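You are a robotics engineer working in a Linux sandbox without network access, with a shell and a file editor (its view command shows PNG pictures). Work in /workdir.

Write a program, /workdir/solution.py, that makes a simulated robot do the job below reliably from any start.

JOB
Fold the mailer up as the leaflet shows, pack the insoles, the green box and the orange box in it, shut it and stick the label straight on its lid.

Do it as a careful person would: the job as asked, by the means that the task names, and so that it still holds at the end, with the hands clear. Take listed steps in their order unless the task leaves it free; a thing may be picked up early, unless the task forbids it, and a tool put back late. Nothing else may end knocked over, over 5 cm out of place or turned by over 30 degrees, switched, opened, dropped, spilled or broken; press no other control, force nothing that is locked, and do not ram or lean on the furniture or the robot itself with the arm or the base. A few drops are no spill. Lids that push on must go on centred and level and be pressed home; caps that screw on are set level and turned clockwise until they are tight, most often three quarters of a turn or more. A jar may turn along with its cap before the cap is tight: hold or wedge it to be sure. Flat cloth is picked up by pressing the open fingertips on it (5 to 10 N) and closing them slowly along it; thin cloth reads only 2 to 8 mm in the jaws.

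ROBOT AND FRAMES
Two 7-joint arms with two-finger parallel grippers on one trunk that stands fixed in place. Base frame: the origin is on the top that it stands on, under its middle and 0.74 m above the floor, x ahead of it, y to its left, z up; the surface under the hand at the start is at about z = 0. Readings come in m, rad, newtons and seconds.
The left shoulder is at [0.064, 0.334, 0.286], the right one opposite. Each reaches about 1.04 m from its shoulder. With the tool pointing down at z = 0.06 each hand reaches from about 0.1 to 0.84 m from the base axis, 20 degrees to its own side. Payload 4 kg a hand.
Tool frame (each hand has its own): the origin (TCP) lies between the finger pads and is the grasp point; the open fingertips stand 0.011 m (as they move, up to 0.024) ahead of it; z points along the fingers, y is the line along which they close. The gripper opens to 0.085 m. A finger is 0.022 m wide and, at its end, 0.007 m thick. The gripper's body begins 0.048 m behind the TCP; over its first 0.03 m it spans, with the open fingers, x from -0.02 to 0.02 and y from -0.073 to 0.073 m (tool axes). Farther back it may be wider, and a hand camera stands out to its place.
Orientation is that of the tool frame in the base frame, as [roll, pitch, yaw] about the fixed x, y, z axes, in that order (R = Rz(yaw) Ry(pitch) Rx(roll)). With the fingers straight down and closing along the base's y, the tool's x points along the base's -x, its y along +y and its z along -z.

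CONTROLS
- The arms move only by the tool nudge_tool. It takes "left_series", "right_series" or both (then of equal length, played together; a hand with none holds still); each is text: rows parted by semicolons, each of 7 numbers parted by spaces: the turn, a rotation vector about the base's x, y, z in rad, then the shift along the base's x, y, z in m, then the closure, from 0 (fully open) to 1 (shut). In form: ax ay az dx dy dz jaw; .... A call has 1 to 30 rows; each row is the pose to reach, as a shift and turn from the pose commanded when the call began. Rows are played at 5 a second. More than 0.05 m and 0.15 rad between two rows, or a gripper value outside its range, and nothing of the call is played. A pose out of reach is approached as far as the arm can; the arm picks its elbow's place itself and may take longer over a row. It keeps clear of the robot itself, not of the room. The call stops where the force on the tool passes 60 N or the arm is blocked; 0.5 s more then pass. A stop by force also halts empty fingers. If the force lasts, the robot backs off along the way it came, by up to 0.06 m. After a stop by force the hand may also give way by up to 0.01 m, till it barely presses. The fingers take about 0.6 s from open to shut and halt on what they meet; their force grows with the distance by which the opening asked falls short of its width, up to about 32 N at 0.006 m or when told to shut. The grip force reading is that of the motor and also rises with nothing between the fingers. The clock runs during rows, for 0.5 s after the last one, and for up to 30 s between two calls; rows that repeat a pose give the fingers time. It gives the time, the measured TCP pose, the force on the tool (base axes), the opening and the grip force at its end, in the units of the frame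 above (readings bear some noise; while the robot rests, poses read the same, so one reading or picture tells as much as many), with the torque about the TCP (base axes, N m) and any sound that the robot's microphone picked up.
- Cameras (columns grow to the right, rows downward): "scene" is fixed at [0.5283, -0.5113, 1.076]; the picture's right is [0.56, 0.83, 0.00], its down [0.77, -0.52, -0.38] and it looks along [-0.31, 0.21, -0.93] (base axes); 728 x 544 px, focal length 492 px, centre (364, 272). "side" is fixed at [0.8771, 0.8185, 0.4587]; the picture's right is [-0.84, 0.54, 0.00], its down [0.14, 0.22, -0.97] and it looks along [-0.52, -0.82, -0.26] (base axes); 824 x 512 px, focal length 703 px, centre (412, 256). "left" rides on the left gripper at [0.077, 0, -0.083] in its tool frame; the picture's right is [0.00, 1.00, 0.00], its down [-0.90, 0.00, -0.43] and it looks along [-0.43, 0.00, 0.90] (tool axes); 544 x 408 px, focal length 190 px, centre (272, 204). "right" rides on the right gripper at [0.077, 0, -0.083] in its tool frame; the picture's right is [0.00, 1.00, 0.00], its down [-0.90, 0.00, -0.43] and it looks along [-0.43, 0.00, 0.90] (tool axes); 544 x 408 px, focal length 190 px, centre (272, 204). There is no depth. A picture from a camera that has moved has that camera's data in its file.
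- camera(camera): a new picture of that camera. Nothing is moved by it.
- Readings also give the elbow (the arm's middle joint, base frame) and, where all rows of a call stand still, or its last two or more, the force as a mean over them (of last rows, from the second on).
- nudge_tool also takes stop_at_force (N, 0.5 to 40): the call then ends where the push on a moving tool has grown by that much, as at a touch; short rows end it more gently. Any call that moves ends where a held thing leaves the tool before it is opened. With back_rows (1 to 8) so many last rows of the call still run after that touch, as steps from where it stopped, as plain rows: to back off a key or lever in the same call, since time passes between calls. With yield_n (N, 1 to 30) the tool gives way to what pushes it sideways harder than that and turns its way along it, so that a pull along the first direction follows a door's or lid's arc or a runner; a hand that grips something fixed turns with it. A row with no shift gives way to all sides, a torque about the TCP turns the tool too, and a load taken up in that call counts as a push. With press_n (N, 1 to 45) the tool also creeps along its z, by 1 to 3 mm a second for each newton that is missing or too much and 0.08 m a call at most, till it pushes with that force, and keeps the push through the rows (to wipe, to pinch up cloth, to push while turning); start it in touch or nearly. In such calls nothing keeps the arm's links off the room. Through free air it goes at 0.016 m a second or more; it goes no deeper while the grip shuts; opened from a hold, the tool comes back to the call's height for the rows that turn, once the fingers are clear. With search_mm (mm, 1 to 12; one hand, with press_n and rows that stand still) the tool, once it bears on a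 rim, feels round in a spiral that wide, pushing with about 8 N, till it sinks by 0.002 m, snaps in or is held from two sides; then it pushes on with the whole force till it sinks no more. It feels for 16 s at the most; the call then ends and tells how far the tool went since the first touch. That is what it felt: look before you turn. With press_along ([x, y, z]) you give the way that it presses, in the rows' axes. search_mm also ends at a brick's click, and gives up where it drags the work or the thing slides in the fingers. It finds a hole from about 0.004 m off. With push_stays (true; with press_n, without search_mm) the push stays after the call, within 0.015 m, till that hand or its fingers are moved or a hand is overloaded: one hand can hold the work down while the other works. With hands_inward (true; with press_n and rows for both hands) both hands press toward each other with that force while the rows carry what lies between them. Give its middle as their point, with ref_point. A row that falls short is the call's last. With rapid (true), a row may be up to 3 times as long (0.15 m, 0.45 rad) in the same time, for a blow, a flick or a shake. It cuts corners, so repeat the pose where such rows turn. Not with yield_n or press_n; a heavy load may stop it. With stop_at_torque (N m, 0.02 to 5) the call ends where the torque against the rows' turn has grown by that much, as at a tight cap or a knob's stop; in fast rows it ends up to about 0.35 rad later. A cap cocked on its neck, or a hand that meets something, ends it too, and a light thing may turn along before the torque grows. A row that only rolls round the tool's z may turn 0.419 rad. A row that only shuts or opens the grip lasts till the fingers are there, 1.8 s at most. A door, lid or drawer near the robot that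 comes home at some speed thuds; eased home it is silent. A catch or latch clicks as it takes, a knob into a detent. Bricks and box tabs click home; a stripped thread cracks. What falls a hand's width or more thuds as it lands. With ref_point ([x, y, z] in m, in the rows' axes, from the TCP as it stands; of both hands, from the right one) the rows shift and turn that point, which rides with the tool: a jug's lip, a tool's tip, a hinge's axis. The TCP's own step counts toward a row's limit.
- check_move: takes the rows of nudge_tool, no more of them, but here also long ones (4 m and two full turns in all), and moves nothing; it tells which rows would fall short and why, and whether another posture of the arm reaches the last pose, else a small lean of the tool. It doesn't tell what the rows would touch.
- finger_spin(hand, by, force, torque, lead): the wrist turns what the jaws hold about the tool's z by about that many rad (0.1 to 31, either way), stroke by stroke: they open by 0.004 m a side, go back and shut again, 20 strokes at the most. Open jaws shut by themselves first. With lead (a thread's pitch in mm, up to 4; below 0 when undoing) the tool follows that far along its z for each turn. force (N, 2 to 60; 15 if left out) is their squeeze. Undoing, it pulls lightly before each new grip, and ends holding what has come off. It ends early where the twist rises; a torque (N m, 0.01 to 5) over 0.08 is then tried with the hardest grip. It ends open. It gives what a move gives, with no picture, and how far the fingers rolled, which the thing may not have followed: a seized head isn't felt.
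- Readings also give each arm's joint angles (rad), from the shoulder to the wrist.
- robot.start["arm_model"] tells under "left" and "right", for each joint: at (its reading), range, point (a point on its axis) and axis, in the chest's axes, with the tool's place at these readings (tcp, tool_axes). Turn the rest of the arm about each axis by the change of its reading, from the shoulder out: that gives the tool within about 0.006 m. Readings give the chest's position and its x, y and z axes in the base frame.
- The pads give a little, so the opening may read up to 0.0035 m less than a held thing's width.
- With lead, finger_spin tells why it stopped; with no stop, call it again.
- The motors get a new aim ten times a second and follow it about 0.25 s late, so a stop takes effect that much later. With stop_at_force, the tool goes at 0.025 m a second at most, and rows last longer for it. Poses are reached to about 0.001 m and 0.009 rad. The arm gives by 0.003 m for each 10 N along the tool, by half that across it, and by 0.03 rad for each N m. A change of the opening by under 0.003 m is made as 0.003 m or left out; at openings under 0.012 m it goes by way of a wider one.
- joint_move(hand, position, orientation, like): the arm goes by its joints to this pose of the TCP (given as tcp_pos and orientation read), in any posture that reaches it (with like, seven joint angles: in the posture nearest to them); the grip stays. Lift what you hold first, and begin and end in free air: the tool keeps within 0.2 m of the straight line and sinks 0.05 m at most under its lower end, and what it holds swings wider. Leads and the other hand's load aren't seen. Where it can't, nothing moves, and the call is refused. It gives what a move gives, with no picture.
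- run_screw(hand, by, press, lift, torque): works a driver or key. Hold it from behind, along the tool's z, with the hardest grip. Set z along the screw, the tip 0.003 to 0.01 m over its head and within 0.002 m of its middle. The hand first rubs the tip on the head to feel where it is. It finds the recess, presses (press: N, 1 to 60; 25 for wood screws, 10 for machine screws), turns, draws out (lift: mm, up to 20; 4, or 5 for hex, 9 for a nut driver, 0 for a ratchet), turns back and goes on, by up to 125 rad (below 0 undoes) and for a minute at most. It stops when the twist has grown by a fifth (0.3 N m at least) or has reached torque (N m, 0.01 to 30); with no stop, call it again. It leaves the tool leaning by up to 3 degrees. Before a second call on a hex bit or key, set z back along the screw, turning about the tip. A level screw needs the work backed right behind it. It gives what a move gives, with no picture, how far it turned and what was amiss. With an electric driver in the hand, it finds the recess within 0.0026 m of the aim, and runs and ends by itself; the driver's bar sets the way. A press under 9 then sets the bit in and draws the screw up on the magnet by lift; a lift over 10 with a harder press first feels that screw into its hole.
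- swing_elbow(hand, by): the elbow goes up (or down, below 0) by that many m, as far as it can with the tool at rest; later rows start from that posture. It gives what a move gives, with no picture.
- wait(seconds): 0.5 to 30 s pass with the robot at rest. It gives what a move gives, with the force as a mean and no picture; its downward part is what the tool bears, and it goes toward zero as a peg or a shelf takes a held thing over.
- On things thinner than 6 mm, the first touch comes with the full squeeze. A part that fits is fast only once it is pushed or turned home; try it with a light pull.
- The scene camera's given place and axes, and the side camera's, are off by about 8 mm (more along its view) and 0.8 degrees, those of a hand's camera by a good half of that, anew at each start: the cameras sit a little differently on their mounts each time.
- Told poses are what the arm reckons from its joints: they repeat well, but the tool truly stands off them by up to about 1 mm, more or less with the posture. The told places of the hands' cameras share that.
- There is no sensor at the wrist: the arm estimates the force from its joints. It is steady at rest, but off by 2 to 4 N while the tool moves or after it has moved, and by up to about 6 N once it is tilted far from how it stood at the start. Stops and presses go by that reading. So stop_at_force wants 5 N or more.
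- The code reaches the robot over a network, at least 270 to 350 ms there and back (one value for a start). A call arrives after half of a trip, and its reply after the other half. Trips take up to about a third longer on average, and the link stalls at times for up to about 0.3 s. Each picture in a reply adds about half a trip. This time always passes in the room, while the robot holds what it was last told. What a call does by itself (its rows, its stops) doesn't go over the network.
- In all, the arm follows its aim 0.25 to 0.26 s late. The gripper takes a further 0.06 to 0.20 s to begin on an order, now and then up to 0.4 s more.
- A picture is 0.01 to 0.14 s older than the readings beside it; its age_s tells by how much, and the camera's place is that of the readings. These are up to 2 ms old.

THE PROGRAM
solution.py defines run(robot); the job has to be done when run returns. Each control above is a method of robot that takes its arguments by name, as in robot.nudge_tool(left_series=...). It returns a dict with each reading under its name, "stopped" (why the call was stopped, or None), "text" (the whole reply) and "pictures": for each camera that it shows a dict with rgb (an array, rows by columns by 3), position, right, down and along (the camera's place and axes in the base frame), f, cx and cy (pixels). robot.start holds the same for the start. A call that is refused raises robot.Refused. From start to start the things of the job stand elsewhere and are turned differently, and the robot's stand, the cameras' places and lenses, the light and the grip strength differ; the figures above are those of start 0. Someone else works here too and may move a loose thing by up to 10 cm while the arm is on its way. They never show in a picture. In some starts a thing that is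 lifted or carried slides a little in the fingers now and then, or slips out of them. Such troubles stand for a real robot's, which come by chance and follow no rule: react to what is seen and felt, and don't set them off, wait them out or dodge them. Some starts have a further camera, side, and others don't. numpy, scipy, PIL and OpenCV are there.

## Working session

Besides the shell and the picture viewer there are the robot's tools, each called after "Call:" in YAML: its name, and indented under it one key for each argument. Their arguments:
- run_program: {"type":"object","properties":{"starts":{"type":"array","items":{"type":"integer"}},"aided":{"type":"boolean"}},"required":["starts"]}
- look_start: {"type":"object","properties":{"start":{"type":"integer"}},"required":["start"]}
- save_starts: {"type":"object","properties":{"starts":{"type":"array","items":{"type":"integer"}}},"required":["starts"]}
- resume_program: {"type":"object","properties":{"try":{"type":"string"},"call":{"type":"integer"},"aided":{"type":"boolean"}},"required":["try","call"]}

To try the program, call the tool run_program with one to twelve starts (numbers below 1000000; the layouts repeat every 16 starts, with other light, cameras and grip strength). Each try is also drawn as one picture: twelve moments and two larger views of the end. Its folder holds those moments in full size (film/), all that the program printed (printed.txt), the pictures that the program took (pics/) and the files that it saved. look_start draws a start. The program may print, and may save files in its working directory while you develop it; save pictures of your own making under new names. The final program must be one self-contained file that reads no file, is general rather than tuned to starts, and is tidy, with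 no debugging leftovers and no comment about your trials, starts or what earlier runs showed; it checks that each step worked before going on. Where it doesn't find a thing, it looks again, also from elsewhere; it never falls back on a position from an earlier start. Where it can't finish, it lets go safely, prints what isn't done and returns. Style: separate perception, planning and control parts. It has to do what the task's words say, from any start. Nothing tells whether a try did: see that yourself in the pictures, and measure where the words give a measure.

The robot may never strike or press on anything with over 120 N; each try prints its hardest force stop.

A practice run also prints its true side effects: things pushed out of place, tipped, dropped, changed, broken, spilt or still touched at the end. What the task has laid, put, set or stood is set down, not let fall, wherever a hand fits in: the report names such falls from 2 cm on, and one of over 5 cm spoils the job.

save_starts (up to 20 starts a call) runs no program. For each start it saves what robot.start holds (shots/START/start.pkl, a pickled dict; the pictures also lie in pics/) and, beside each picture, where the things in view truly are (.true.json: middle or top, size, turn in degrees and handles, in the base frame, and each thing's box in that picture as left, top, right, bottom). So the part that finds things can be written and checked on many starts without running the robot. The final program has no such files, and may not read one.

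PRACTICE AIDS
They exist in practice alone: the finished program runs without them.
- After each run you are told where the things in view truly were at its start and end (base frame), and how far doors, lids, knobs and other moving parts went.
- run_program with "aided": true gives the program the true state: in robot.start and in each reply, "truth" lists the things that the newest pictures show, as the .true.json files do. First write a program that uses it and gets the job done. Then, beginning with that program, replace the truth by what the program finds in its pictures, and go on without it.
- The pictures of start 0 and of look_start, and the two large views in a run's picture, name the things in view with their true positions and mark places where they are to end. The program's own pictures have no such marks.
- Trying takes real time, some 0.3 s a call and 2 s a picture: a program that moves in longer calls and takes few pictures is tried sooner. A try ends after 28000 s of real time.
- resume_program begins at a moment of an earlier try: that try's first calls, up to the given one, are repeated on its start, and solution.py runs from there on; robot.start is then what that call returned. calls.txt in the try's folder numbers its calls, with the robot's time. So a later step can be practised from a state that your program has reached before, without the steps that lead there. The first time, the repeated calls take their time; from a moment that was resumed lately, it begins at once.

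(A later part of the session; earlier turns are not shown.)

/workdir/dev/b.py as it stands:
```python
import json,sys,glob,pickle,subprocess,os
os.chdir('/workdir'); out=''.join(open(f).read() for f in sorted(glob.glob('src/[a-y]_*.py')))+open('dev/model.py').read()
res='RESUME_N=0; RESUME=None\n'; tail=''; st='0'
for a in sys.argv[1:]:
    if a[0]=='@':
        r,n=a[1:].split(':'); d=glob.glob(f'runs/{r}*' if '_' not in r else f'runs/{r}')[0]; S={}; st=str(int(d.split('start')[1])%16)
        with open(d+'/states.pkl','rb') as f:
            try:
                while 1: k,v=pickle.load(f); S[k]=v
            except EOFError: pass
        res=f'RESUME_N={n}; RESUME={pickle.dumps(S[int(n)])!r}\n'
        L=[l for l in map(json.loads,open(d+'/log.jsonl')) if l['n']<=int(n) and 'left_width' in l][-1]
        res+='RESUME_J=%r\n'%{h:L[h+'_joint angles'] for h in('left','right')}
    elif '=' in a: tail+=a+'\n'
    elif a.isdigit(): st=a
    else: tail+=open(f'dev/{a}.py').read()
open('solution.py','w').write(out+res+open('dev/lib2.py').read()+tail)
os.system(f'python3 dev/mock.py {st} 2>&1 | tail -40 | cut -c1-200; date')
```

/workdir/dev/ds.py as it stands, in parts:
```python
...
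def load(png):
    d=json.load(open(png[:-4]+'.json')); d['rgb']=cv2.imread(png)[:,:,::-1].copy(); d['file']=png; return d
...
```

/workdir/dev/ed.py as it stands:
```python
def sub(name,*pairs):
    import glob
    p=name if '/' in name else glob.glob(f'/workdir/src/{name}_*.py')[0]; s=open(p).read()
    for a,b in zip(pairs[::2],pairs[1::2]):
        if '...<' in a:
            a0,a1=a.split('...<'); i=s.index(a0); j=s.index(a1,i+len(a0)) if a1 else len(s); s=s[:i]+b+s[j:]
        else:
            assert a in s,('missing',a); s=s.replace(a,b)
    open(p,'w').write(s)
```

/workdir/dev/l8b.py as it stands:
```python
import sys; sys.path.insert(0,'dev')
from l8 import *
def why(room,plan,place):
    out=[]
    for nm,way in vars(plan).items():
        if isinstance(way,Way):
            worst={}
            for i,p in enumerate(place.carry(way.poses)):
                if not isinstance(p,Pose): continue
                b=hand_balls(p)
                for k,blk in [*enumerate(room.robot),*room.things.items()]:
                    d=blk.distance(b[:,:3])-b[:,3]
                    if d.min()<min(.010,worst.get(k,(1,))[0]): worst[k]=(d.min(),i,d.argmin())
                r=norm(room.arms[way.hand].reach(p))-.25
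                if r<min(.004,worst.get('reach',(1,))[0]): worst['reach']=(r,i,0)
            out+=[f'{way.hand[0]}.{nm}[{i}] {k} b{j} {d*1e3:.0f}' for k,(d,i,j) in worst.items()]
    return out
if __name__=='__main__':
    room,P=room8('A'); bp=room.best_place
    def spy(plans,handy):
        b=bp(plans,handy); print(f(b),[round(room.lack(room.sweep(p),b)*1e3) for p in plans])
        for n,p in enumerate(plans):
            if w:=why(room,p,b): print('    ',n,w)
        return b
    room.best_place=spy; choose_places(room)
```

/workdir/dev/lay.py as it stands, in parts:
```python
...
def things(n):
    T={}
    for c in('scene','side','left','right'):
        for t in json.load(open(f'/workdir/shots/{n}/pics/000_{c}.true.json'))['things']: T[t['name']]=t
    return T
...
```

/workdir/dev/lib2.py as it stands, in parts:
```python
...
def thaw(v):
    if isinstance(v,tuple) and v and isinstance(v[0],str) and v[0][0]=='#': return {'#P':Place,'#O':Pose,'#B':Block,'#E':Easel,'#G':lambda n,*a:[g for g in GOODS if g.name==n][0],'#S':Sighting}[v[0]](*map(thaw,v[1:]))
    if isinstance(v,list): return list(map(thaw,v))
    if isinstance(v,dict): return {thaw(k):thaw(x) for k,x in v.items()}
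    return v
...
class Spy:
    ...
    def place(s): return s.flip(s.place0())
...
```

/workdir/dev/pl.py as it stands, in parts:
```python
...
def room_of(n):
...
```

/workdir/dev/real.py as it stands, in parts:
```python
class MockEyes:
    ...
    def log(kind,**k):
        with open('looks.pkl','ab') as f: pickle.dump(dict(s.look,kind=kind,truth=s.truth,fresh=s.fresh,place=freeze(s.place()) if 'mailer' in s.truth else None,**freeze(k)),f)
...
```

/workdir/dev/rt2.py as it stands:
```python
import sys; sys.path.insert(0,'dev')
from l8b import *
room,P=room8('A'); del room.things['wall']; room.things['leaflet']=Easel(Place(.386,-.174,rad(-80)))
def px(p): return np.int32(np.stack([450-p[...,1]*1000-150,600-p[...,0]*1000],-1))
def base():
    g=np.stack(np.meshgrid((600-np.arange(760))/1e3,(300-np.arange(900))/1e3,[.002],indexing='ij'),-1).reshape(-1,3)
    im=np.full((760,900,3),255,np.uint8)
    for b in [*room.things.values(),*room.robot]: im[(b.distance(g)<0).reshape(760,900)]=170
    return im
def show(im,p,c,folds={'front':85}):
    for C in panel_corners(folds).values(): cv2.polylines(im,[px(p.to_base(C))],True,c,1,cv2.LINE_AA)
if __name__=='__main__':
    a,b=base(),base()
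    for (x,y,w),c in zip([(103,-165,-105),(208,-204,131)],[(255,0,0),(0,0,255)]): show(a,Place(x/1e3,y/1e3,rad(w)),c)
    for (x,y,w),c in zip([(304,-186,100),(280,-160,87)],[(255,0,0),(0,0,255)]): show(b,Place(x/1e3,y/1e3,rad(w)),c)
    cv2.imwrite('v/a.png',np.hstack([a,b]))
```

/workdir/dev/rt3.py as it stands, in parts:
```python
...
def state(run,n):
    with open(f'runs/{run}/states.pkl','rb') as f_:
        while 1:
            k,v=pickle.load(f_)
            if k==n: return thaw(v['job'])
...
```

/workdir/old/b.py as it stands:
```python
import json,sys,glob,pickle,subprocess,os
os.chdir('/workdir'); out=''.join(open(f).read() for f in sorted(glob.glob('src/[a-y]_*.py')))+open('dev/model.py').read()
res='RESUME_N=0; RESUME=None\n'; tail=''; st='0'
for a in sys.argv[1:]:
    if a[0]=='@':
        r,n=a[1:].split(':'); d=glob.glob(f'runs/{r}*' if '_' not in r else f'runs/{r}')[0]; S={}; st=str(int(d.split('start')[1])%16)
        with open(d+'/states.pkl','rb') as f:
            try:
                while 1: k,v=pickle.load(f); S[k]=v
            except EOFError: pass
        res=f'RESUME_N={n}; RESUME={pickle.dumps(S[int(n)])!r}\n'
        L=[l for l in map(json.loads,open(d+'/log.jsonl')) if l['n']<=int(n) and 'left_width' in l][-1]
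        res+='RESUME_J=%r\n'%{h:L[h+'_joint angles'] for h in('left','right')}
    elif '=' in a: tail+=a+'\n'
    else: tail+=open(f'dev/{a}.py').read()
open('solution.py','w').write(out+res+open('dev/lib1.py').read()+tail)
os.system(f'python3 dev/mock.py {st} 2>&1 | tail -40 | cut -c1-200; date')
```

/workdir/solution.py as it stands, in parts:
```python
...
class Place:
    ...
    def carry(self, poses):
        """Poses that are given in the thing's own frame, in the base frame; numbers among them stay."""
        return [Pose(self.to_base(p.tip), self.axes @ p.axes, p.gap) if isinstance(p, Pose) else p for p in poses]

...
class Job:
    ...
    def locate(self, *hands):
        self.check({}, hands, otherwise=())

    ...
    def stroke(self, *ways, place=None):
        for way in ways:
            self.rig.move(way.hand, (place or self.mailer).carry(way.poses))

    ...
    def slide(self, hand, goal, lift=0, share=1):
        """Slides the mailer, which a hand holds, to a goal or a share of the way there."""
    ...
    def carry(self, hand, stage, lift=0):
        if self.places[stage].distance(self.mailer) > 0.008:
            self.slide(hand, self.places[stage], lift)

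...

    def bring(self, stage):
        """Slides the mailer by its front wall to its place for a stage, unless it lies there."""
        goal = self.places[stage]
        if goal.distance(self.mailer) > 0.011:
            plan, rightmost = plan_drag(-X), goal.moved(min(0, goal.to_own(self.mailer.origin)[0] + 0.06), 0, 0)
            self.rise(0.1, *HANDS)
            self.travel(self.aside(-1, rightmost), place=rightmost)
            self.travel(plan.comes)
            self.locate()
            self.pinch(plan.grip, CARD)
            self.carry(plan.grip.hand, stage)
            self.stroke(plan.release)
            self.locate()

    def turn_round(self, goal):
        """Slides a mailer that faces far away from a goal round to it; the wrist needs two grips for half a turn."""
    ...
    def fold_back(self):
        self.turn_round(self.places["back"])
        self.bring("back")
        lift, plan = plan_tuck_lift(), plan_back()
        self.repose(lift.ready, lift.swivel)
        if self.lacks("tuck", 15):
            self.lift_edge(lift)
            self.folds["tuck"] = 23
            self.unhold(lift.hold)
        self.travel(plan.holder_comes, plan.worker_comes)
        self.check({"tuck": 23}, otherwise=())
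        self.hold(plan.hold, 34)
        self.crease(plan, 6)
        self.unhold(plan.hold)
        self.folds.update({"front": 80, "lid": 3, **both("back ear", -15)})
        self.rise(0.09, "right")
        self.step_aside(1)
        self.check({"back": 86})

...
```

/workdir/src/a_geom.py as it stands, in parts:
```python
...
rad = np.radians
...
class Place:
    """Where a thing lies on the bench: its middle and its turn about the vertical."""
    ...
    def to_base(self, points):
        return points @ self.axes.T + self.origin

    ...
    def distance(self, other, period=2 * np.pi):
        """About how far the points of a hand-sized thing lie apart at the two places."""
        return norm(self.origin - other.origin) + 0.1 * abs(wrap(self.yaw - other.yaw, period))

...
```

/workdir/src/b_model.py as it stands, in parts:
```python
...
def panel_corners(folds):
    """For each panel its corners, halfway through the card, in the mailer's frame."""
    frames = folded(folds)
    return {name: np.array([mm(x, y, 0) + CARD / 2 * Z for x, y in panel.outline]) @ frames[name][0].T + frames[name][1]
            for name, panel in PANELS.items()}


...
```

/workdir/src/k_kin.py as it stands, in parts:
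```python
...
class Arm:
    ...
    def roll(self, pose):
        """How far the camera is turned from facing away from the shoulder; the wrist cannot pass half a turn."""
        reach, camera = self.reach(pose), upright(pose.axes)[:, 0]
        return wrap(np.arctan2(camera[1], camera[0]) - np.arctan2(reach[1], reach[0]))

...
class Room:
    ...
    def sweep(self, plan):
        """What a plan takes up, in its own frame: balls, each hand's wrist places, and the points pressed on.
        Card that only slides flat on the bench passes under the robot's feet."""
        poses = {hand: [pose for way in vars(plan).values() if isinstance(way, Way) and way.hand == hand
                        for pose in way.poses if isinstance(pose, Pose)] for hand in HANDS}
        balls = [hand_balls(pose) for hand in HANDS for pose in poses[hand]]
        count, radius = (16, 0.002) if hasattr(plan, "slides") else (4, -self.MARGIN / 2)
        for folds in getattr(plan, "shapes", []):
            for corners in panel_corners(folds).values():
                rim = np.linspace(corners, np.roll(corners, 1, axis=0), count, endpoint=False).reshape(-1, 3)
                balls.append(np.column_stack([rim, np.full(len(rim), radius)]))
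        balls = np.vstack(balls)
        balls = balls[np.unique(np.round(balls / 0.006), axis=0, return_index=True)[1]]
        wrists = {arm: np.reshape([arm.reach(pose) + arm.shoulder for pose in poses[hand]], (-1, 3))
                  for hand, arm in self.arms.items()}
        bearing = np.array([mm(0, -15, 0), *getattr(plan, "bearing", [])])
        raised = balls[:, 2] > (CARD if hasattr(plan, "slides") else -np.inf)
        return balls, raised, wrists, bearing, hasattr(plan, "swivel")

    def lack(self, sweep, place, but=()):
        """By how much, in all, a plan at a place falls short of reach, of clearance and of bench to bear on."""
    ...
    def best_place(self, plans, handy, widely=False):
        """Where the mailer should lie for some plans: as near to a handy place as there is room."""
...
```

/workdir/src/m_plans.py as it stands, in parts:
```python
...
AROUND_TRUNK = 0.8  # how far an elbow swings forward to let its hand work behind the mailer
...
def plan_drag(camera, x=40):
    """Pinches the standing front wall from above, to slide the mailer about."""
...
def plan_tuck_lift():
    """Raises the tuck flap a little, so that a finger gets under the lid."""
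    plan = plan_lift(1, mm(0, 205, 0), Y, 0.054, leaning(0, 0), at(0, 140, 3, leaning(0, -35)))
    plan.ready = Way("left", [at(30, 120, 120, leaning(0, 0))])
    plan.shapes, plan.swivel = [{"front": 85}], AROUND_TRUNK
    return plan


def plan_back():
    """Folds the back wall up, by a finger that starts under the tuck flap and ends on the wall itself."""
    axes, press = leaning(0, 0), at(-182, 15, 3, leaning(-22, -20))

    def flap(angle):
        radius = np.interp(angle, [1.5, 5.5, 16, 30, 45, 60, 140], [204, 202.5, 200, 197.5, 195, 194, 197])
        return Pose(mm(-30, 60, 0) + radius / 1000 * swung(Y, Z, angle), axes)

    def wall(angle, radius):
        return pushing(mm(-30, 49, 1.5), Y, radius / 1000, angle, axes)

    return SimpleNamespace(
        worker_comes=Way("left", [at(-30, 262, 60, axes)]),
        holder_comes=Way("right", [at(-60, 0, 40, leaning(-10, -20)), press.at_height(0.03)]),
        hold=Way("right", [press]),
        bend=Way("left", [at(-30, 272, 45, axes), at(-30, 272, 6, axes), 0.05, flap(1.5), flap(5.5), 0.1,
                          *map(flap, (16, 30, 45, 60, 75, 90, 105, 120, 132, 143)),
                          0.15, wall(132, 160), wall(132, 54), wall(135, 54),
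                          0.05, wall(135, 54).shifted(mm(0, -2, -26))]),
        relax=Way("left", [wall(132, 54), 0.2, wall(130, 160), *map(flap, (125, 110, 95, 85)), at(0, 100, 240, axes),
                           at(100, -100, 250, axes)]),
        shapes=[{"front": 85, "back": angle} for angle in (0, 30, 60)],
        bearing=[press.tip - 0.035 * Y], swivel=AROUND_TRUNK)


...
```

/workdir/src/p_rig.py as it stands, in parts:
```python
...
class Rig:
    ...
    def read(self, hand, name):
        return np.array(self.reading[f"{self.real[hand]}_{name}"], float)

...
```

```bash
cd /workdir && cat > dev/bk.py <<'E'
import sys,json; sys.path.insert(0,'dev')
from rt2 import *
import re
def cardgaps(room,plan,p):
    out={}
    for sh in plan.shapes:
        for k,c in panel_corners(sh).items():
            c=np.linspace(c,np.roll(c,1,0),30).reshape(-1,3)
            for name,bl in [*zip(('colL','colR','pole','foot'),room.robot),*room.things.items()]:
                d=bl.distance(p.to_base(c)).min()
                if d<min(.02,out.get(name,(1,))[0]): out[name]=(round(d*1e3,1)/1e3,k)
    return {k:(round(v[0]*1e3,1),v[1]) for k,v in out.items()}
if __name__=='__main__':
    print([a.shoulder for a in room.arms.values()])
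    for d in sorted(glob.glob('runs/091*')+glob.glob('runs/087*')+glob.glob('runs/086*')):
        T={}
        for l in map(json.loads,open(d+'/log.jsonl')):
            tr=l.get('truth') or []; tr=tr.get('things',[]) if isinstance(tr,dict) else tr
            for t in tr: T[t['name']]=t
            if l['tag'].endswith('bend') and 'mailer tuck flap' in T and T['mailer tuck flap']['now']>10:
                m=T['mailer']; x,y=m['centre'][:2]; w=m['yaw']
                if y>0: y,w=-y,180-w
                p=Place(x,y,rad(w)); print(d,f(p),cardgaps(room,plan_back(),p) if d.endswith('8') else {k:v for k,v in cardgaps(room,plan_back(),p).items() if k in('colR','foot')}); break
    p=Place(.244,-.181,rad(78))
    for q in [plan_drag(-X), plan_tuck_lift(), plan_back()]: print(round(room.lack(room.sweep(q),p)*1e3,1),why(room,q,p),cardgaps(room,q,p))
E
python3 dev/bk.py
```

```text
[array([0.06  , 0.33  , 0.2859]), array([ 0.06  , -0.33  ,  0.2859])]Traceback (most recent call last):
  File "/workdir/dev/bk.py", line 23, in <module>
    p=Place(x,y,rad(w)); print(d,f(p),cardgaps(room,plan_back(),p) if d.endswith('8') else {k:v for k,v in cardgaps(room,plan_back(),p).items() if k in('colR','foot')}); break
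                                 ~^^^
  File "/workdir/dev/pl.py", line 3, in <lambda>
    f=lambda p:'%4.0f,%4.0f,%3.0f'%(p.origin[0]*1e3,p.origin[1]*1e3,deg(p.yaw))
                                                                    ^^^
NameError: name 'deg' is not defined
```

```bash
cd /workdir && sed -i 's/^f=lambda p/deg=np.degrees\nf=lambda p/' dev/pl.py && python3 dev/bk.py
```

```text
[array([0.06  , 0.33  , 0.2859]), array([ 0.06  , -0.33  ,  0.2859])]
runs/086_start800000  282,-161, 90 {'colR': (np.float64(9.0), ('wing', -1))}
runs/086_start810002  282,-161, 90 {'colR': (np.float64(9.0), ('wing', -1))}
runs/086_start820004  281,-160, 90 {'colR': (np.float64(8.9), ('wing', -1))}
runs/086_start830006  284,-150, 90 {'colR': (np.float64(18.0), ('wing', -1))}
runs/086_start850009  290,-162, 84 {'colR': (np.float64(19.5), ('wing', -1))}
runs/086_start860012  287,-175, 83 {'colR': (np.float64(8.8), ('wing', -1))}
runs/086_start870007  288,-168, 90 {'colR': (np.float64(9.8), ('wing', -1))}
runs/087_start880008  246,-182, 78 {'foot': (np.float64(17.0), 'tuck'), 'feeder': (np.float64(13.0), ('inner', 1)), 'leaflet': (np.float64(11.7), ('inner', 1)), 'colR': (np.float64(3.9), ('wing', -1)), 'insoles': (np.float64(13.7), ('inner', -1))}
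runs/087_start890001  283,-162, 90 {'colR': (np.float64(9.1), ('wing', -1))}
runs/087_start900003  282,-161, 90 {'colR': (np.float64(9.0), ('wing', -1))}
runs/087_start910005  283,-161, 90 {'colR': (np.float64(9.8), ('wing', -1))}
runs/087_start920010  283,-162, 90 {'colR': (np.float64(9.1), ('wing', -1))}
runs/087_start930011  283,-161, 90 {'colR': (np.float64(9.8), ('wing', -1))}
runs/087_start940013  283,-158, 90 {'colR': (np.float64(11.7), ('wing', -1))}
runs/087_start950014  282,-160, 87 {'colR': (np.float64(12.0), ('wing', -1))}
runs/087_start960015  283,-160, 90 {'colR': (np.float64(10.4), ('wing', -1))}
runs/091_start240008  245,-183, 78 {'foot': (np.float64(18.0), 'tuck'), 'feeder': (np.float64(12.5), ('inner', 1)), 'leaflet': (np.float64(12.7), ('inner', 1)), 'colR': (np.float64(2.8), ('wing', -1)), 'insoles': (np.float64(12.9), ('inner', -1))}
runs/091_start260008  246,-181, 78 {'foot': (np.float64(16.0), 'tuck'), 'feeder': (np.float64(12.6), ('inner', 1)), 'leaflet': (np.float64(11.5), ('inner', 1)), 'colR': (np.float64(4.9), ('wing', -1)), 'insoles': (np.float64(14.7), ('inner', -1))}
runs/091_start270008  248,-182, 77 {'foot': (np.float64(13.3), 'tuck'), 'feeder': (np.float64(18.4), ('inner', 1)), 'leaflet': (np.float64(7.1), ('inner', 1)), 'colR': (np.float64(7.0), ('wing', -1)), 'insoles': (np.float64(14.2), ('inner', -1))}
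runs/091_start280008  245,-185, 78 {'foot': (np.float64(20.0), 'tuck'), 'feeder': (np.float64(13.4), ('inner', 1)), 'leaflet': (np.float64(13.0), ('inner', 1)), 'colR': (np.float64(0.8), ('wing', -1)), 'insoles': (np.float64(11.0), ('inner', -1))}
3.3 [] {'foot': (np.float64(16.0), 'tuck'), 'feeder': (np.float64(10.8), ('inner', 1)), 'leaflet': (np.float64(13.2), ('inner', 1)), 'colR': (np.float64(4.6), ('wing', -1)), 'insoles': (np.float64(15.1), ('inner', -1))}
1.4 [] {'foot': (np.float64(16.0), 'tuck'), 'feeder': (np.float64(10.8), ('inner', 1)), 'leaflet': (np.float64(13.2), ('inner', 1)), 'colR': (np.float64(4.6), ('wing', -1)), 'insoles': (np.float64(15.1), ('inner', -1))}
1.5 [] {'foot': (np.float64(16.0), 'tuck'), 'feeder': (np.float64(10.8), ('inner', 1)), 'leaflet': (np.float64(13.2), ('inner', 1)), 'colR': (np.float64(4.5), ('wing', -1)), 'insoles': (np.float64(15.1), ('inner', -1))}
```

```bash
cd /workdir && PYTHONPATH=dev python3 - <<'E'
from ed import *
sub('k','''        count, radius = (16, 0.002) if hasattr(plan, "slides") else (4, -self.MARGIN / 2)
''','''        count, radius = (16, 0.002) if hasattr(plan, "slides") else (4, getattr(plan, "leeway", 0) - self.MARGIN / 2)
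''')
sub('m','''    """Folds the back wall up, by a finger that starts under the tuck flap and ends on the wall itself."""
''','''    """Folds the back wall up, by a finger that starts at the tuck flap's edge and ends on the wall itself.
    At first only friction carries the lid, so the card needs some leeway: it must not rub on anything."""
''','''        bearing=[press.tip - 0.035 * Y], swivel=AROUND_TRUNK)''','''        leeway=0.006, bearing=[press.tip - 0.035 * Y], swivel=AROUND_TRUNK)''')
E
cat > dev/bk2.py <<'E'
import sys; sys.path.insert(0,'dev')
from bk import *
import bk
def mir(room):
    for k,b in room.things.items(): room.things[k]=b._replace(place=Place(b.place.origin[0],-b.place.origin[1],-b.place.yaw))
for n in [8,0,1,2,3,4,5,6,7,9,10,11,12,13,14,15]:
    if n==8: room=bk.room
    else:
        room,P=room_of(n)
        if P('green box').origin[1]>P('label').origin[1]: mir(room)
    out=[]
    for lw in (0,.004,.006,.008):
        pb=plan_back(); pb.leeway=lw; plans=[plan_drag(-X), plan_tuck_lift(), pb]
        p=room.best_place(plans,Place(.28,-.16,rad(90)))
        out.append(f(p)+' '+' '.join('%s%.0f'%(k[:4],v[0]) for k,v in cardgaps(room,pb,p).items() if v[0]<14)+' '+str([w for q in plans for w in why(room,q,p)] or ''))
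    print(n,' | '.join(out))
E
python3 dev/bk2.py
```

```text
8  244,-181, 77 foot13 feed14 leaf11 colR7  |  258,-171, 81 feed10 leaf10 colR9  |  259,-170, 80 feed11 leaf8 colR12  |  259,-170, 80 feed11 leaf8 colR12 
0  280,-160, 90 colR8  |  280,-160, 88 colR9  |  280,-160, 87 colR11  |  280,-160, 85  
1  280,-160, 90 colR8  |  280,-160, 89 colR9  |  280,-160, 87 colR11  |  280,-156, 88 colR13 
2  280,-160, 90 colR8  |  280,-160, 88 colR9  |  280,-160, 87 colR11  |  280,-160, 85  
3  280,-160, 90 colR8  |  280,-160, 90 colR8  |  280,-160, 87 colR11  |  280,-156, 88 colR13 
4  280,-160, 90 colR8  |  280,-160, 88 colR9  |  280,-160, 87 colR11  |  280,-156, 88 colR13 
5  280,-160, 90 colR8  |  280,-160, 90 colR8  |  280,-160, 87 colR11  |  280,-156, 88 colR13 
6  280,-150, 90   |  280,-150, 90   |  280,-150, 90   |  280,-150, 90  
7  286,-168, 90 colR8  |  290,-168, 90 colR12  |  290,-168, 90 colR12  |  292,-168, 90 colR13 
9  288,-161, 84   |  288,-161, 84   |  288,-161, 84   |  294,-160, 85  
10  280,-160, 90 colR8  |  280,-160, 90 colR8  |  280,-160, 87 colR11  |  280,-156, 88 colR13 
11  280,-160, 90 colR8  |  280,-160, 90 colR8  |  280,-160, 87 colR11  |  280,-156, 88 colR14 
12  286,-168, 89 feed14 colR8  |  290,-168, 90 colR12  |  290,-168, 90 colR12  |  292,-168, 90 colR13 
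13  280,-160, 90 colR8  |  280,-160, 90 colR8  |  280,-160, 87 colR11  |  280,-156, 88 colR13 
14  280,-160, 89 feed13 colR9  |  280,-160, 88 colR10  |  280,-160, 87 colR11  |  280,-156, 88 colR13 
15  280,-160, 90 colR8  |  280,-160, 88 colR9  |  280,-160, 87 colR11  |  280,-160, 85  
```

```bash
cd /workdir && cat dev/lib2.py | head -80; sed -n 60,120p dev/real.py; grep -n "def distance" -A6 src/a_geom.py
```

```text
import json, pickle, time, sys, traceback
deg=np.degrees
np.set_printoptions(precision=4, suppress=True, linewidth=200)
PIV={'right inner wall':(161,0),'right wall top':(154,0),'right outer wall':(93,0),'left inner wall':(-161,0),'left wall top':(-154,0),'left outer wall':(-93,0),'front wall':(0,-49),'back wall':(0,49),'lid':(0,110),'tuck flap':(0,205),'right front ear':(90,-80),'right back ear':(90,80),'left front ear':(-90,-80),'left back ear':(-90,80)}
ABBR={'front wall':'F','back wall':'B','lid':'L','tuck flap':'K'}
for _s,_a in(('right','+'),('left','-')):
    ABBR.update({f'{_s} front ear':'Ef'+_a,f'{_s} back ear':'Eb'+_a,f'{_s} outer wall':'O'+_a,f'{_s} wall top':'T'+_a,f'{_s} inner wall':'I'+_a,f'{_s} lid wing':'W'+_a})
def freeze(v):
    if isinstance(v,Place): return ('#P',*v.origin[:2],v.yaw)
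    if isinstance(v,Pose): return ('#O',v.tip,v.axes,v.gap)
    if isinstance(v,Block): return ('#B',*map(freeze,v))
    if isinstance(v,Easel): return ('#E',*map(freeze,v))
    if isinstance(v,Goods): return ('#G',*v)
    if isinstance(v,Sighting): return ('#S',*map(freeze,v))
    if isinstance(v,list): return list(map(freeze,v))
    if isinstance(v,dict): return {freeze(k):freeze(x) for k,x in v.items()}
    return v
def thaw(v):
    if isinstance(v,tuple) and v and isinstance(v[0],str) and v[0][0]=='#': return {'#P':Place,'#O':Pose,'#B':Block,'#E':Easel,'#G':lambda n,*a:[g for g in GOODS if g.name==n][0],'#S':Sighting}[v[0]](*map(thaw,v[1:]))
    if isinstance(v,list): return list(map(thaw,v))
    if isinstance(v,dict): return {thaw(k):thaw(x) for k,x in v.items()}
    return v
def where():
    fr=sys._getframe(2); N=[]; W=None; nm=None
    while fr and fr.f_code.co_name!='run':
        L=fr.f_locals
        if W is None: W=L.get('way') if isinstance(L.get('way'),Way) else (L['ways'][0] if isinstance(L.get('ways'),tuple) and L['ways'] else None)
        if W is not None and nm is None:
            for k,v in L.items():
                if isinstance(v,SimpleNamespace):
                    for a,b in vars(v).items():
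                        if b is W: nm=(k+'.' if k!='plan' else '')+a
        if type(L.get('self')).__name__ in('Job','DevJob') and fr.f_code.co_name not in('stroke','travel','locate','<lambda>','pinch','repose','approach'): N.append(fr.f_code.co_name)
        fr=fr.f_back
    return (N[0] if N else '')+(':'+nm if nm else '')
class Spy:
    """wraps robot: keeps truth, logs"""
    def __init__(s,robot):
        s.r=robot; s.mock=type(robot).__name__=='Mock'; s.truth={}; s.Refused=robot.Refused; s.n=RESUME_N; s.fresh=set(); s.job=None; s.state=pickle.loads(RESUME) if RESUME else None; s.tag=''; s.npic=0
        st=dict(robot.start)
        if 'left_width' not in st: st.update(robot.wait(seconds=0.5)); s.n+=1
        st.setdefault('arm_model',ARM_MODEL); s.start=st; s.note(st,'start')
    def note(s,rep,name):
        if 'left_width' in rep: s.last=rep
        T=rep.get('truth') or []
        if isinstance(T,dict): T=T.get('things',[])
        if T: s.fresh={t['name'] for t in T}
        for t in T: s.truth[t['name']]=t
        with open('log.jsonl','a') as f: f.write(json.dumps(dict({k:v for k,v in rep.items() if k not in('pictures','arm_model')},call=name,n=s.n,tag=s.tag),default=str)+'\n')
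        if name!='start':
            if rep.get('stopped') and 'guide' not in s.tag: print('  STOP',s.n,s.tag,rep['stopped'][11:90])
            for line in rep.get('text','').split('\n'):
                if any(w in line.lower() for w in(' short','thud')): print('  TXT',s.n,s.tag,line[:200])
    def __getattr__(s,name):
        f=getattr(s.r,name)
        def call(**k):
            s.save()
            if name!='camera': s.tag=where()
            s.n+=1
            try: rep=f(**k)
            except s.Refused as e: print('  REFUSED',s.n,s.tag,str(e)[:200]); raise
            s.note(rep,name); s.npic+=name=='camera'
            return rep
        return call
    def attach(s,job):
        s.job=job; rig=job.rig
        if s.state:
            S=thaw(s.state['job'])
            if S.get('mirrored'): job.set_up(Rig(s,rig.reading,True)); rig=job.rig
            rig.aim=S['aim']; vars(job).update(S['job']); vars(job.room).update(S['room']); vars(job.eyes).update(S['eyes'])
            if s.mock:
                for h,a in rig.aim.items(): h=rig.real[h]; a=a.reflected(rig.signs); s.r.st.update({h+'_tcp_pos':list(a.tcp),h+'_orientation':list(Rotation.from_matrix(a.axes).as_euler('xyz')),h+'_width':a.gap,h+'_joint angles':RESUME_J[h]})
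                s.r.st['truth']=list(s.state['truth'].values()); s.truth={}; s.fresh=set()
            s.truth={**s.state['truth'],**s.truth}
    def save(s):
        j=s.job
        if j and not s.mock:
            own=lambda o:{k:v for k,v in vars(o).items() if k not in('rig','room','eyes','arms','robot','spy','card','open_pictures') and not(k=='things' and o is j.eyes) and not callable(v)}
            with open('states.pkl','ab') as f: pickle.dump((s.n,dict(truth=s.truth,job=freeze(dict(mirrored=j.rig.mirrored,aim=j.rig.aim,job=own(j),room=own(j.room),eyes=own(j.eyes))))),f)
        else: watch(s,j)
    Job.set_up=set_up; j=Job(s)
    if s.mock: find_bench_front=lambda v,M:0.305 if M.origin[0]<0.16 else 0.36; sys.stdout=sys.stderr
    s.attach(j)
    if RESUME and not s.mock: j.eyes.calibrate=lambda *a:True
    if DO: exec(DO)
    for k,(name,step) in list(enumerate(j.steps()))[FROM:TO+1]:
        if not j.attempt(name,step): print('GAVE UP'); break
        print(f'{k}:{s.n}',end=' ')
    if j.rig.mirrored: print({str(k):'%.0f,%.0f,%.0f'%(*p.origin[:2]*1e3,deg(p.yaw)) for k,p in [*j.places.items(),*[('leaflet',b.place) for k,b in j.room.things.items() if k=='leaflet']]}.values())
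    s.save(); print(s.brief())
    if not s.mock: print('minsup %.2f'%min(s.sups,default=0),'maxerr',abs(np.array(s.errs)).max(0).round(1) if s.errs else '')
99:    def distance(self, other, period=2 * np.pi):
100-        """About how far the points of a hand-sized thing lie apart at the two places."""
101-        return norm(self.origin - other.origin) + 0.1 * abs(wrap(self.yaw - other.yaw, period))
102-
103-    def carry(self, poses):
104-        """Poses that are given in the thing's own frame, in the base frame; numbers among them stay."""
105-        return [Pose(self.to_base(p.tip), self.axes @ p.axes, p.gap) if isinstance(p, Pose) else p for p in poses]
```

```bash
cd /workdir && cat > dev/bk3.py <<'E'
import sys; sys.path.insert(0,'dev')
from bk import *
import bk
src=open('dev/lib2.py').read(); exec(src[src.index('def thaw'):src.index('def where')])
for d in ['runs/087_start880008']+sorted(glob.glob('runs/091*')):
    S={}
    with open(d+'/states.pkl','rb') as fl:
        try:
            while 1: k,v=pickle.load(fl); S[k]=v
        except EOFError: pass
    J=thaw(S[53]['job']); room=bk.room; vars(room).update(J['room']); out=[]
    for lw in (0,.004,.005,.006):
        pb=plan_back(); pb.leeway=lw; plans=[plan_drag(-X), plan_tuck_lift(), pb]
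        p=room.best_place(plans,Place(.28,-.16,rad(90)))
        out.append(f(p)+' '+' '.join('%s%.0f'%(k[:4],v[0]) for k,v in cardgaps(room,pb,p).items() if v[0]<14)+' '+str([w for q in plans for w in why(room,q,p)] or ''))
    print(d[-6:],' | '.join(out))
E
python3 dev/bk3.py
```

```text
880008  259,-171, 82 leaf9 feed11 colR6  |  255,-171, 81 leaf10 feed10 colR9  |  255,-171, 81 leaf10 feed10 colR9  |  255,-171, 81 leaf10 feed10 colR9 
240008  244,-180, 78 leaf12 feed13 colR5  |  245,-177, 78 foot12 leaf10 feed12 colR9  |  245,-177, 78 foot12 leaf10 feed12 colR9  |  245,-177, 78 foot12 leaf10 feed12 colR9 
260008  244,-180, 78 leaf11 feed12 colR5  |  245,-177, 78 foot12 leaf10 feed12 colR9  |  245,-177, 78 foot12 leaf10 feed12 colR9  |  245,-177, 78 foot12 leaf10 feed12 colR9 
270008  244,-181, 77 foot13 leaf11 feed13 colR7  |  290,-173, 90 leaf9 feed10 colR9 inso14 ['r.hold[0] insoles b2 9'] |  290,-173, 90 leaf9 feed10 colR9 inso14 ['r.hold[0] insoles b2 9'] |  290,-173, 90 leaf9 feed10 colR9 inso14 ['r.hold[0] insoles b2 9']
280008  244,-181, 78 leaf12 feed12 colR5  |  245,-177, 78 foot12 leaf11 feed11 colR9  |  245,-177, 78 foot12 leaf11 feed11 colR9  |  259,-170, 81 leaf10 feed9 colR9 
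```

```bash
cd /workdir && PYTHONPATH=dev python3 - <<'E'
from ed import *
sub('m','leeway=0.006','leeway=0.004')
sub('s','''    def bring(self, stage):
''','''    def bring(self, stage, within=0.011):
''','''        if goal.distance(self.mailer) > 0.011:
''','''        if goal.distance(self.mailer) > within:
''','''            self.carry(plan.grip.hand, stage)
            self.stroke(plan.release)
            self.locate()

    def turn_round''','''            self.slide(plan.grip.hand, goal)
            self.stroke(plan.release)
            self.locate()

    def turn_round''','''self.bring("back")''','''self.bring("back", within=0.006)''')
E
python3 dev/b.py real 8 | tail -4; python3 dev/b.py real 3 | tail -3; cat src/[a-y]_*.py > solution.py; python3 -m py_compile solution.py; diff good_090.py solution.py
```

```text
10:336 11:338 dict_values(['291,-169,90', '277,-180,86', '291,-310,127', '291,-310,127', '255,-120,103', '255,-120,103', '280,-183,88', '255,-160,108', '249,-150,106', '234,-257,88', '223,-154,113', '
[338] t673 M(103,165,-75) 
mock ok, t 673
2:102 3:151 4:168 5:185 6:202 7:229 8:245 9:261 10:280 11:282 [282] t551 M(228,-204,115) 
mock ok, t 551
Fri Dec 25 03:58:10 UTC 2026
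1002c1002
<         count, radius = (16, 0.002) if hasattr(plan, "slides") else (4, -self.MARGIN / 2)
---
>         count, radius = (16, 0.002) if hasattr(plan, "slides") else (4, getattr(plan, "leeway", 0) - self.MARGIN / 2)
1200c1200,1201
<     """Folds the back wall up, by a finger that starts under the tuck flap and ends on the wall itself."""
---
>     """Folds the back wall up, by a finger that starts at the tuck flap's edge and ends on the wall itself.
>     At first only friction carries the lid, so the card needs some leeway: it must not rub on anything."""
1221c1222
<         bearing=[press.tip - 0.035 * Y], swivel=AROUND_TRUNK)
---
>         leeway=0.004, bearing=[press.tip - 0.035 * Y], swivel=AROUND_TRUNK)
1908c1909
<     def bring(self, stage):
---
>     def bring(self, stage, within=0.011):
1911c1912
<         if goal.distance(self.mailer) > 0.011:
---
>         if goal.distance(self.mailer) > within:
1918c1919
<             self.carry(plan.grip.hand, stage)
---
>             self.slide(plan.grip.hand, goal)
1940c1941
<         self.bring("back")
---
>         self.bring("back", within=0.006)
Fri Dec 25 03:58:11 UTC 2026
```

Call:
run_program:
  starts: [290008,320008,330008,340008,350010,360011,370013,380015,390001,420007,430012,440009]

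```text
start 290008: the program ran to its end; ended at 1008 s after 347 calls; force stops 0; side effects: none; picture: runs/092_start290008/film.png
truly, at the start (base frame, m): mailer middle [0.103, 0.165, 0.002], turned -75.0 degrees; insoles middle [0.259, 0.509, 0.017], turned -102.0 degrees; mailer inside top [0.107, 0.166, 0.003], turned -75.0 degrees; green box middle [0.18, 0.526, 0.017], turned -102.0 degrees; orange box middle [0.097, 0.544, 0.017], turned -102.0 degrees; label middle [0.152, -0.126, 0.075], turned -65.0 degrees; mailer leaflet middle [0.482, 0.157, 0.133], turned -100.0 degrees; mailer right lid wing middle [0.282, 0.105, 0.002], turned to 0.0 degrees (shut 90.0, open 0.0); label feeder middle [0.197, -0.105, 0.038], turned -65.0 degrees; mailer right back ear middle [0.207, 0.078, 0.002], turned to 0.0 degrees (shut 90.0, open 0.0); work t-shirt middle [0.353, 0.832, 0.048], its own corners (two of the hem, then the upper outer ends) [[0.361, 0.738, 0.008], [0.334, 0.842, 0.006], [0.482, 0.751, 0.016], [0.293, 0.763, 0.005]], the middle of its top edge [0.385, 0.942, 0.008], 12% lying open; mailer tuck flap middle [0.327, 0.225, 0.002], turned to -0.0 degrees (shut 90.0, open 0.0); mailer lid middle [0.255, 0.206, 0.002], turned to -0.0 degrees (shut 90.0, open 0.0); mailer right inner wall middle [0.153, -0.019, 0.002], turned to -0.0 degrees (shut 90.0, open 0.0); mailer right wall top middle [0.144, 0.013, 0.002], turned to -0.0 degrees (shut 90.0, open 0.0); mailer right outer wall middle [0.135, 0.045, 0.002], turned to -0.0 degrees (shut 90.0, open 0.0)
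truly, at the end (base frame, m): mailer middle [0.221, 0.152, 0.002], turned 68.0 degrees; insoles middle [0.222, 0.15, 0.011], turned -107.0 degrees; mailer inside top [0.217, 0.153, 0.003], turned 68.0 degrees; orange box middle [0.22, 0.151, 0.043], turned 68.0 degrees; label middle [0.222, 0.152, 0.062], turned 69.0 degrees; mailer right wall top middle [0.254, 0.236, 0.062], turned to 92.4 degrees (shut 90.0, open 0.0); mailer right outer wall middle [0.255, 0.239, 0.032], turned to 89.6 degrees (shut 90.0, open 0.0); mailer right lid wing middle [0.249, 0.229, 0.038], turned to 90.4 degrees (shut 90.0, open 0.0); mailer left front ear middle [0.213, 0.058, 0.031], turned to 89.4 degrees (shut 90.0, open 0.0); mailer left wall top middle [0.187, 0.068, 0.063], turned to 90.4 degrees (shut 90.0, open 0.0); mailer right inner wall middle [0.252, 0.232, 0.033], turned to 86.9 degrees (shut 90.0, open 0.0); mailer right back ear middle [0.229, 0.246, 0.03], turned to 89.5 degrees (shut 90.0, open 0.0); mailer left lid wing middle [0.189, 0.077, 0.038], turned to 91.2 degrees (shut 90.0, open 0.0); mailer left outer wall middle [0.186, 0.065, 0.032], turned to 89.5 degrees (shut 90.0, open 0.0); mailer left inner wall middle [0.189, 0.072, 0.033], turned to 88.9 degrees (shut 90.0, open 0.0); mailer front wall middle [0.266, 0.134, 0.032], turned to 89.2 degrees (shut 90.0, open 0.0)
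truly, parts that move: mailer right lid wing turns from 90 (shut) to 0 (open) degrees: 0 at the start, -22.8 to 157.9 on the way, 90.4 at the end; mailer right back ear turns from 90 (shut) to 0 (open) degrees: 0 at the start, -33.7 to 159.1 on the way, 89.5 at the end; mailer tuck flap turns from 90 (shut) to 0 (open) degrees: -0 at the start, -0 to 137.6 on the way, 88.3 at the end; mailer lid turns from 90 (shut) to 0 (open) degrees: -0 at the start, -50 to 91.5 on the way, 91.3 at the end; mailer right inner wall turns from 90 (shut) to 0 (open) degrees: -0 at the start, -0 to 117.8 on the way, 86.9 at the end; mailer right wall top turns from 90 (shut) to 0 (open) degrees: -0 at the start, -1.1 to 98.8 on the way, 92.4 at the end; mailer right outer wall turns from 90 (shut) to 0 (open) degrees: -0 at the start, -0.2 to 90.5 on the way, 89.6 at the end; mailer left lid wing turns from 90 (shut) to 0 (open) degrees: 0 at the start, 0 to 157.6 on the way, 91.2 at the end
All steps are done.

start 320008: the program ran to its end; ended at 493 s after 99 calls; force stops 0; side effects: none; picture: runs/092_start320008/film.png
truly, at the start (base frame, m): mailer middle [0.103, 0.165, 0.002], turned -75.0 degrees; insoles middle [0.259, 0.509, 0.017], turned -102.0 degrees; mailer inside top [0.107, 0.166, 0.003], turned -75.0 degrees; green box middle [0.18, 0.526, 0.017], turned -102.0 degrees; orange box middle [0.097, 0.544, 0.017], turned -102.0 degrees; label middle [0.152, -0.126, 0.075], turned -65.0 degrees; mailer leaflet middle [0.482, 0.157, 0.133], turned -100.0 degrees; mailer right lid wing middle [0.282, 0.105, 0.002], turned to 0.0 degrees (shut 90.0, open 0.0); work t-shirt middle [0.353, 0.832, 0.048], its own corners (two of the hem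, then the upper outer ends) [[0.361, 0.738, 0.008], [0.334, 0.842, 0.006], [0.482, 0.751, 0.016], [0.293, 0.763, 0.005]], the middle of its top edge [0.385, 0.942, 0.008], 12% lying open; label feeder middle [0.197, -0.105, 0.038], turned -65.0 degrees; mailer right back ear middle [0.207, 0.078, 0.002], turned to 0.0 degrees (shut 90.0, open 0.0); mailer tuck flap middle [0.327, 0.225, 0.002], turned to -0.0 degrees (shut 90.0, open 0.0); mailer lid middle [0.255, 0.206, 0.002], turned to -0.0 degrees (shut 90.0, open 0.0); laundry tub middle [0.375, 0.84, 0.043], turned 0.0 degrees; goods board middle [0.185, 0.525, 0.005], turned -102.0 degrees; mailer right inner wall middle [0.153, -0.019, 0.002], turned to -0.0 degrees (shut 90.0, open 0.0)
truly, at the end (base frame, m): mailer middle [0.105, 0.166, 0.002], turned -75.0 degrees; insoles middle [0.259, 0.509, 0.017], turned -102.0 degrees; mailer inside top [0.109, 0.167, 0.003], turned -75.0 degrees; green box middle [0.18, 0.526, 0.017], turned -102.0 degrees; orange box middle [0.097, 0.544, 0.017], turned -102.0 degrees; label middle [0.152, -0.126, 0.075], turned -65.0 degrees; mailer right outer wall middle [0.137, 0.046, 0.002], turned to 0.0 degrees (shut 90.0, open 0.0); mailer right back ear middle [0.209, 0.079, 0.002], turned to 0.1 degrees (shut 90.0, open 0.0); mailer right wall top middle [0.146, 0.013, 0.002], turned to -0.0 degrees (shut 90.0, open 0.0); mailer front wall middle [0.028, 0.145, 0.003], turned to 2.1 degrees (shut 90.0, open 0.0); mailer back wall middle [0.182, 0.186, 0.002], turned to 0.1 degrees (shut 90.0, open 0.0); mailer right front ear middle [0.058, 0.038, 0.003], turned to 0.0 degrees (shut 90.0, open 0.0); mailer right inner wall middle [0.155, -0.019, 0.002], turned to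 -0.0 degrees (shut 90.0, open 0.0); mailer right lid wing middle [0.284, 0.106, 0.002], turned to -0.0 degrees (shut 90.0, open 0.0); label feeder middle [0.197, -0.105, 0.038], turned -65.0 degrees; mailer left front ear middle [0.0, 0.253, 0.003], turned to 0.0 degrees (shut 90.0, open 0.0)
truly, parts that move: mailer right lid wing turns from 90 (shut) to 0 (open) degrees: 0 at the start, 0 to 0 on the way, -0 at the end; mailer right back ear turns from 90 (shut) to 0 (open) degrees: 0 at the start, 0 to 0.1 on the way, 0.1 at the end; mailer tuck flap turns from 90 (shut) to 0 (open) degrees: -0 at the start, -0 to -0 on the way, -0 at the end; mailer lid turns from 90 (shut) to 0 (open) degrees: -0 at the start, -0 to -0 on the way, 0 at the end; mailer right inner wall turns from 90 (shut) to 0 (open) degrees: -0 at the start, -0 to -0 on the way, -0 at the end; mailer left lid wing turns from 90 (shut) to 0 (open) degrees: 0 at the start, 0 to 0 on the way, -0 at the end; mailer left back ear turns from 90 (shut) to 0 (open) degrees: 0 at the start, 0 to 0 on the way, 0 at the end; mailer right wall top turns from 90 (shut) to 0 (open) degrees: -0 at the start, -0 to -0 on the way, -0 at the end
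While trying to fold the front wall up: the mailer is not where it was
While trying to fold the front wall up: the mailer is not where it was
While trying to fold the front wall up: the mailer is not where it was
While trying to fold the front wall up: the mailer is not where it was
While trying to fold the front wall up: the mailer is not where it was
Not done: fold the front wall up; fold the back wall up; fold the first side in; fold the second side in; pack the insoles; pack the green box; pack the orange box; fold the tuck flap and the first wing in; fold the second wing in; shut the lid; stick the label on; make sure that the lid stays shut

start 330008: the program ran to its end; ended at 944 s after 345 calls; force stops 0; side effects: none; picture: runs/092_start330008/film.png
truly, at the start (base frame, m): mailer middle [0.103, 0.165, 0.002], turned -75.0 degrees; insoles middle [0.259, 0.509, 0.017], turned -102.0 degrees; mailer inside top [0.107, 0.166, 0.003], turned -75.0 degrees; green box middle [0.18, 0.526, 0.017], turned -102.0 degrees; orange box middle [0.097, 0.544, 0.017], turned -102.0 degrees; label middle [0.152, -0.126, 0.075], turned -65.0 degrees; mailer leaflet middle [0.482, 0.157, 0.133], turned -100.0 degrees; mailer right lid wing middle [0.282, 0.105, 0.002], turned to 0.0 degrees (shut 90.0, open 0.0); label feeder middle [0.197, -0.105, 0.038], turned -65.0 degrees; mailer right back ear middle [0.207, 0.078, 0.002], turned to 0.0 degrees (shut 90.0, open 0.0); mailer tuck flap middle [0.327, 0.225, 0.002], turned to -0.0 degrees (shut 90.0, open 0.0); mailer right inner wall middle [0.153, -0.019, 0.002], turned to -0.0 degrees (shut 90.0, open 0.0); mailer lid middle [0.255, 0.206, 0.002], turned to -0.0 degrees (shut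 90.0, open 0.0); mailer right wall top middle [0.144, 0.013, 0.002], turned to -0.0 degrees (shut 90.0, open 0.0); mailer right outer wall middle [0.135, 0.045, 0.002], turned to -0.0 degrees (shut 90.0, open 0.0); mailer back wall middle [0.18, 0.186, 0.002], turned to -0.0 degrees (shut 90.0, open 0.0)
truly, at the end (base frame, m): mailer middle [0.222, 0.154, 0.002], turned 68.0 degrees; green box middle [0.22, 0.152, 0.027], turned 68.0 degrees; orange box middle [0.213, 0.157, 0.043], turned 68.0 degrees; label middle [0.223, 0.155, 0.062], turned 68.0 degrees; mailer right wall top middle [0.255, 0.238, 0.062], turned to 91.6 degrees (shut 90.0, open 0.0); mailer right outer wall middle [0.256, 0.241, 0.032], turned to 89.6 degrees (shut 90.0, open 0.0); mailer right lid wing middle [0.25, 0.231, 0.038], turned to 90.4 degrees (shut 90.0, open 0.0); mailer left front ear middle [0.215, 0.06, 0.031], turned to 89.4 degrees (shut 90.0, open 0.0); mailer left wall top middle [0.189, 0.071, 0.063], turned to 90.8 degrees (shut 90.0, open 0.0); mailer right inner wall middle [0.253, 0.235, 0.033], turned to 87.7 degrees (shut 90.0, open 0.0); mailer right back ear middle [0.23, 0.248, 0.03], turned to 90.0 degrees (shut 90.0, open 0.0); mailer left lid wing middle [0.19, 0.079, 0.038], turned to 92.0 degrees (shut 90.0, open 0.0); mailer left outer wall middle [0.187, 0.067, 0.032], turned to 89.5 degrees (shut 90.0, open 0.0); mailer left inner wall middle [0.19, 0.074, 0.033], turned to 88.5 degrees (shut 90.0, open 0.0); mailer front wall middle [0.268, 0.136, 0.032], turned to 89.2 degrees (shut 90.0, open 0.0); mailer tuck flap middle [0.265, 0.137, 0.031], turned to 88.3 degrees (shut 90.0, open 0.0)
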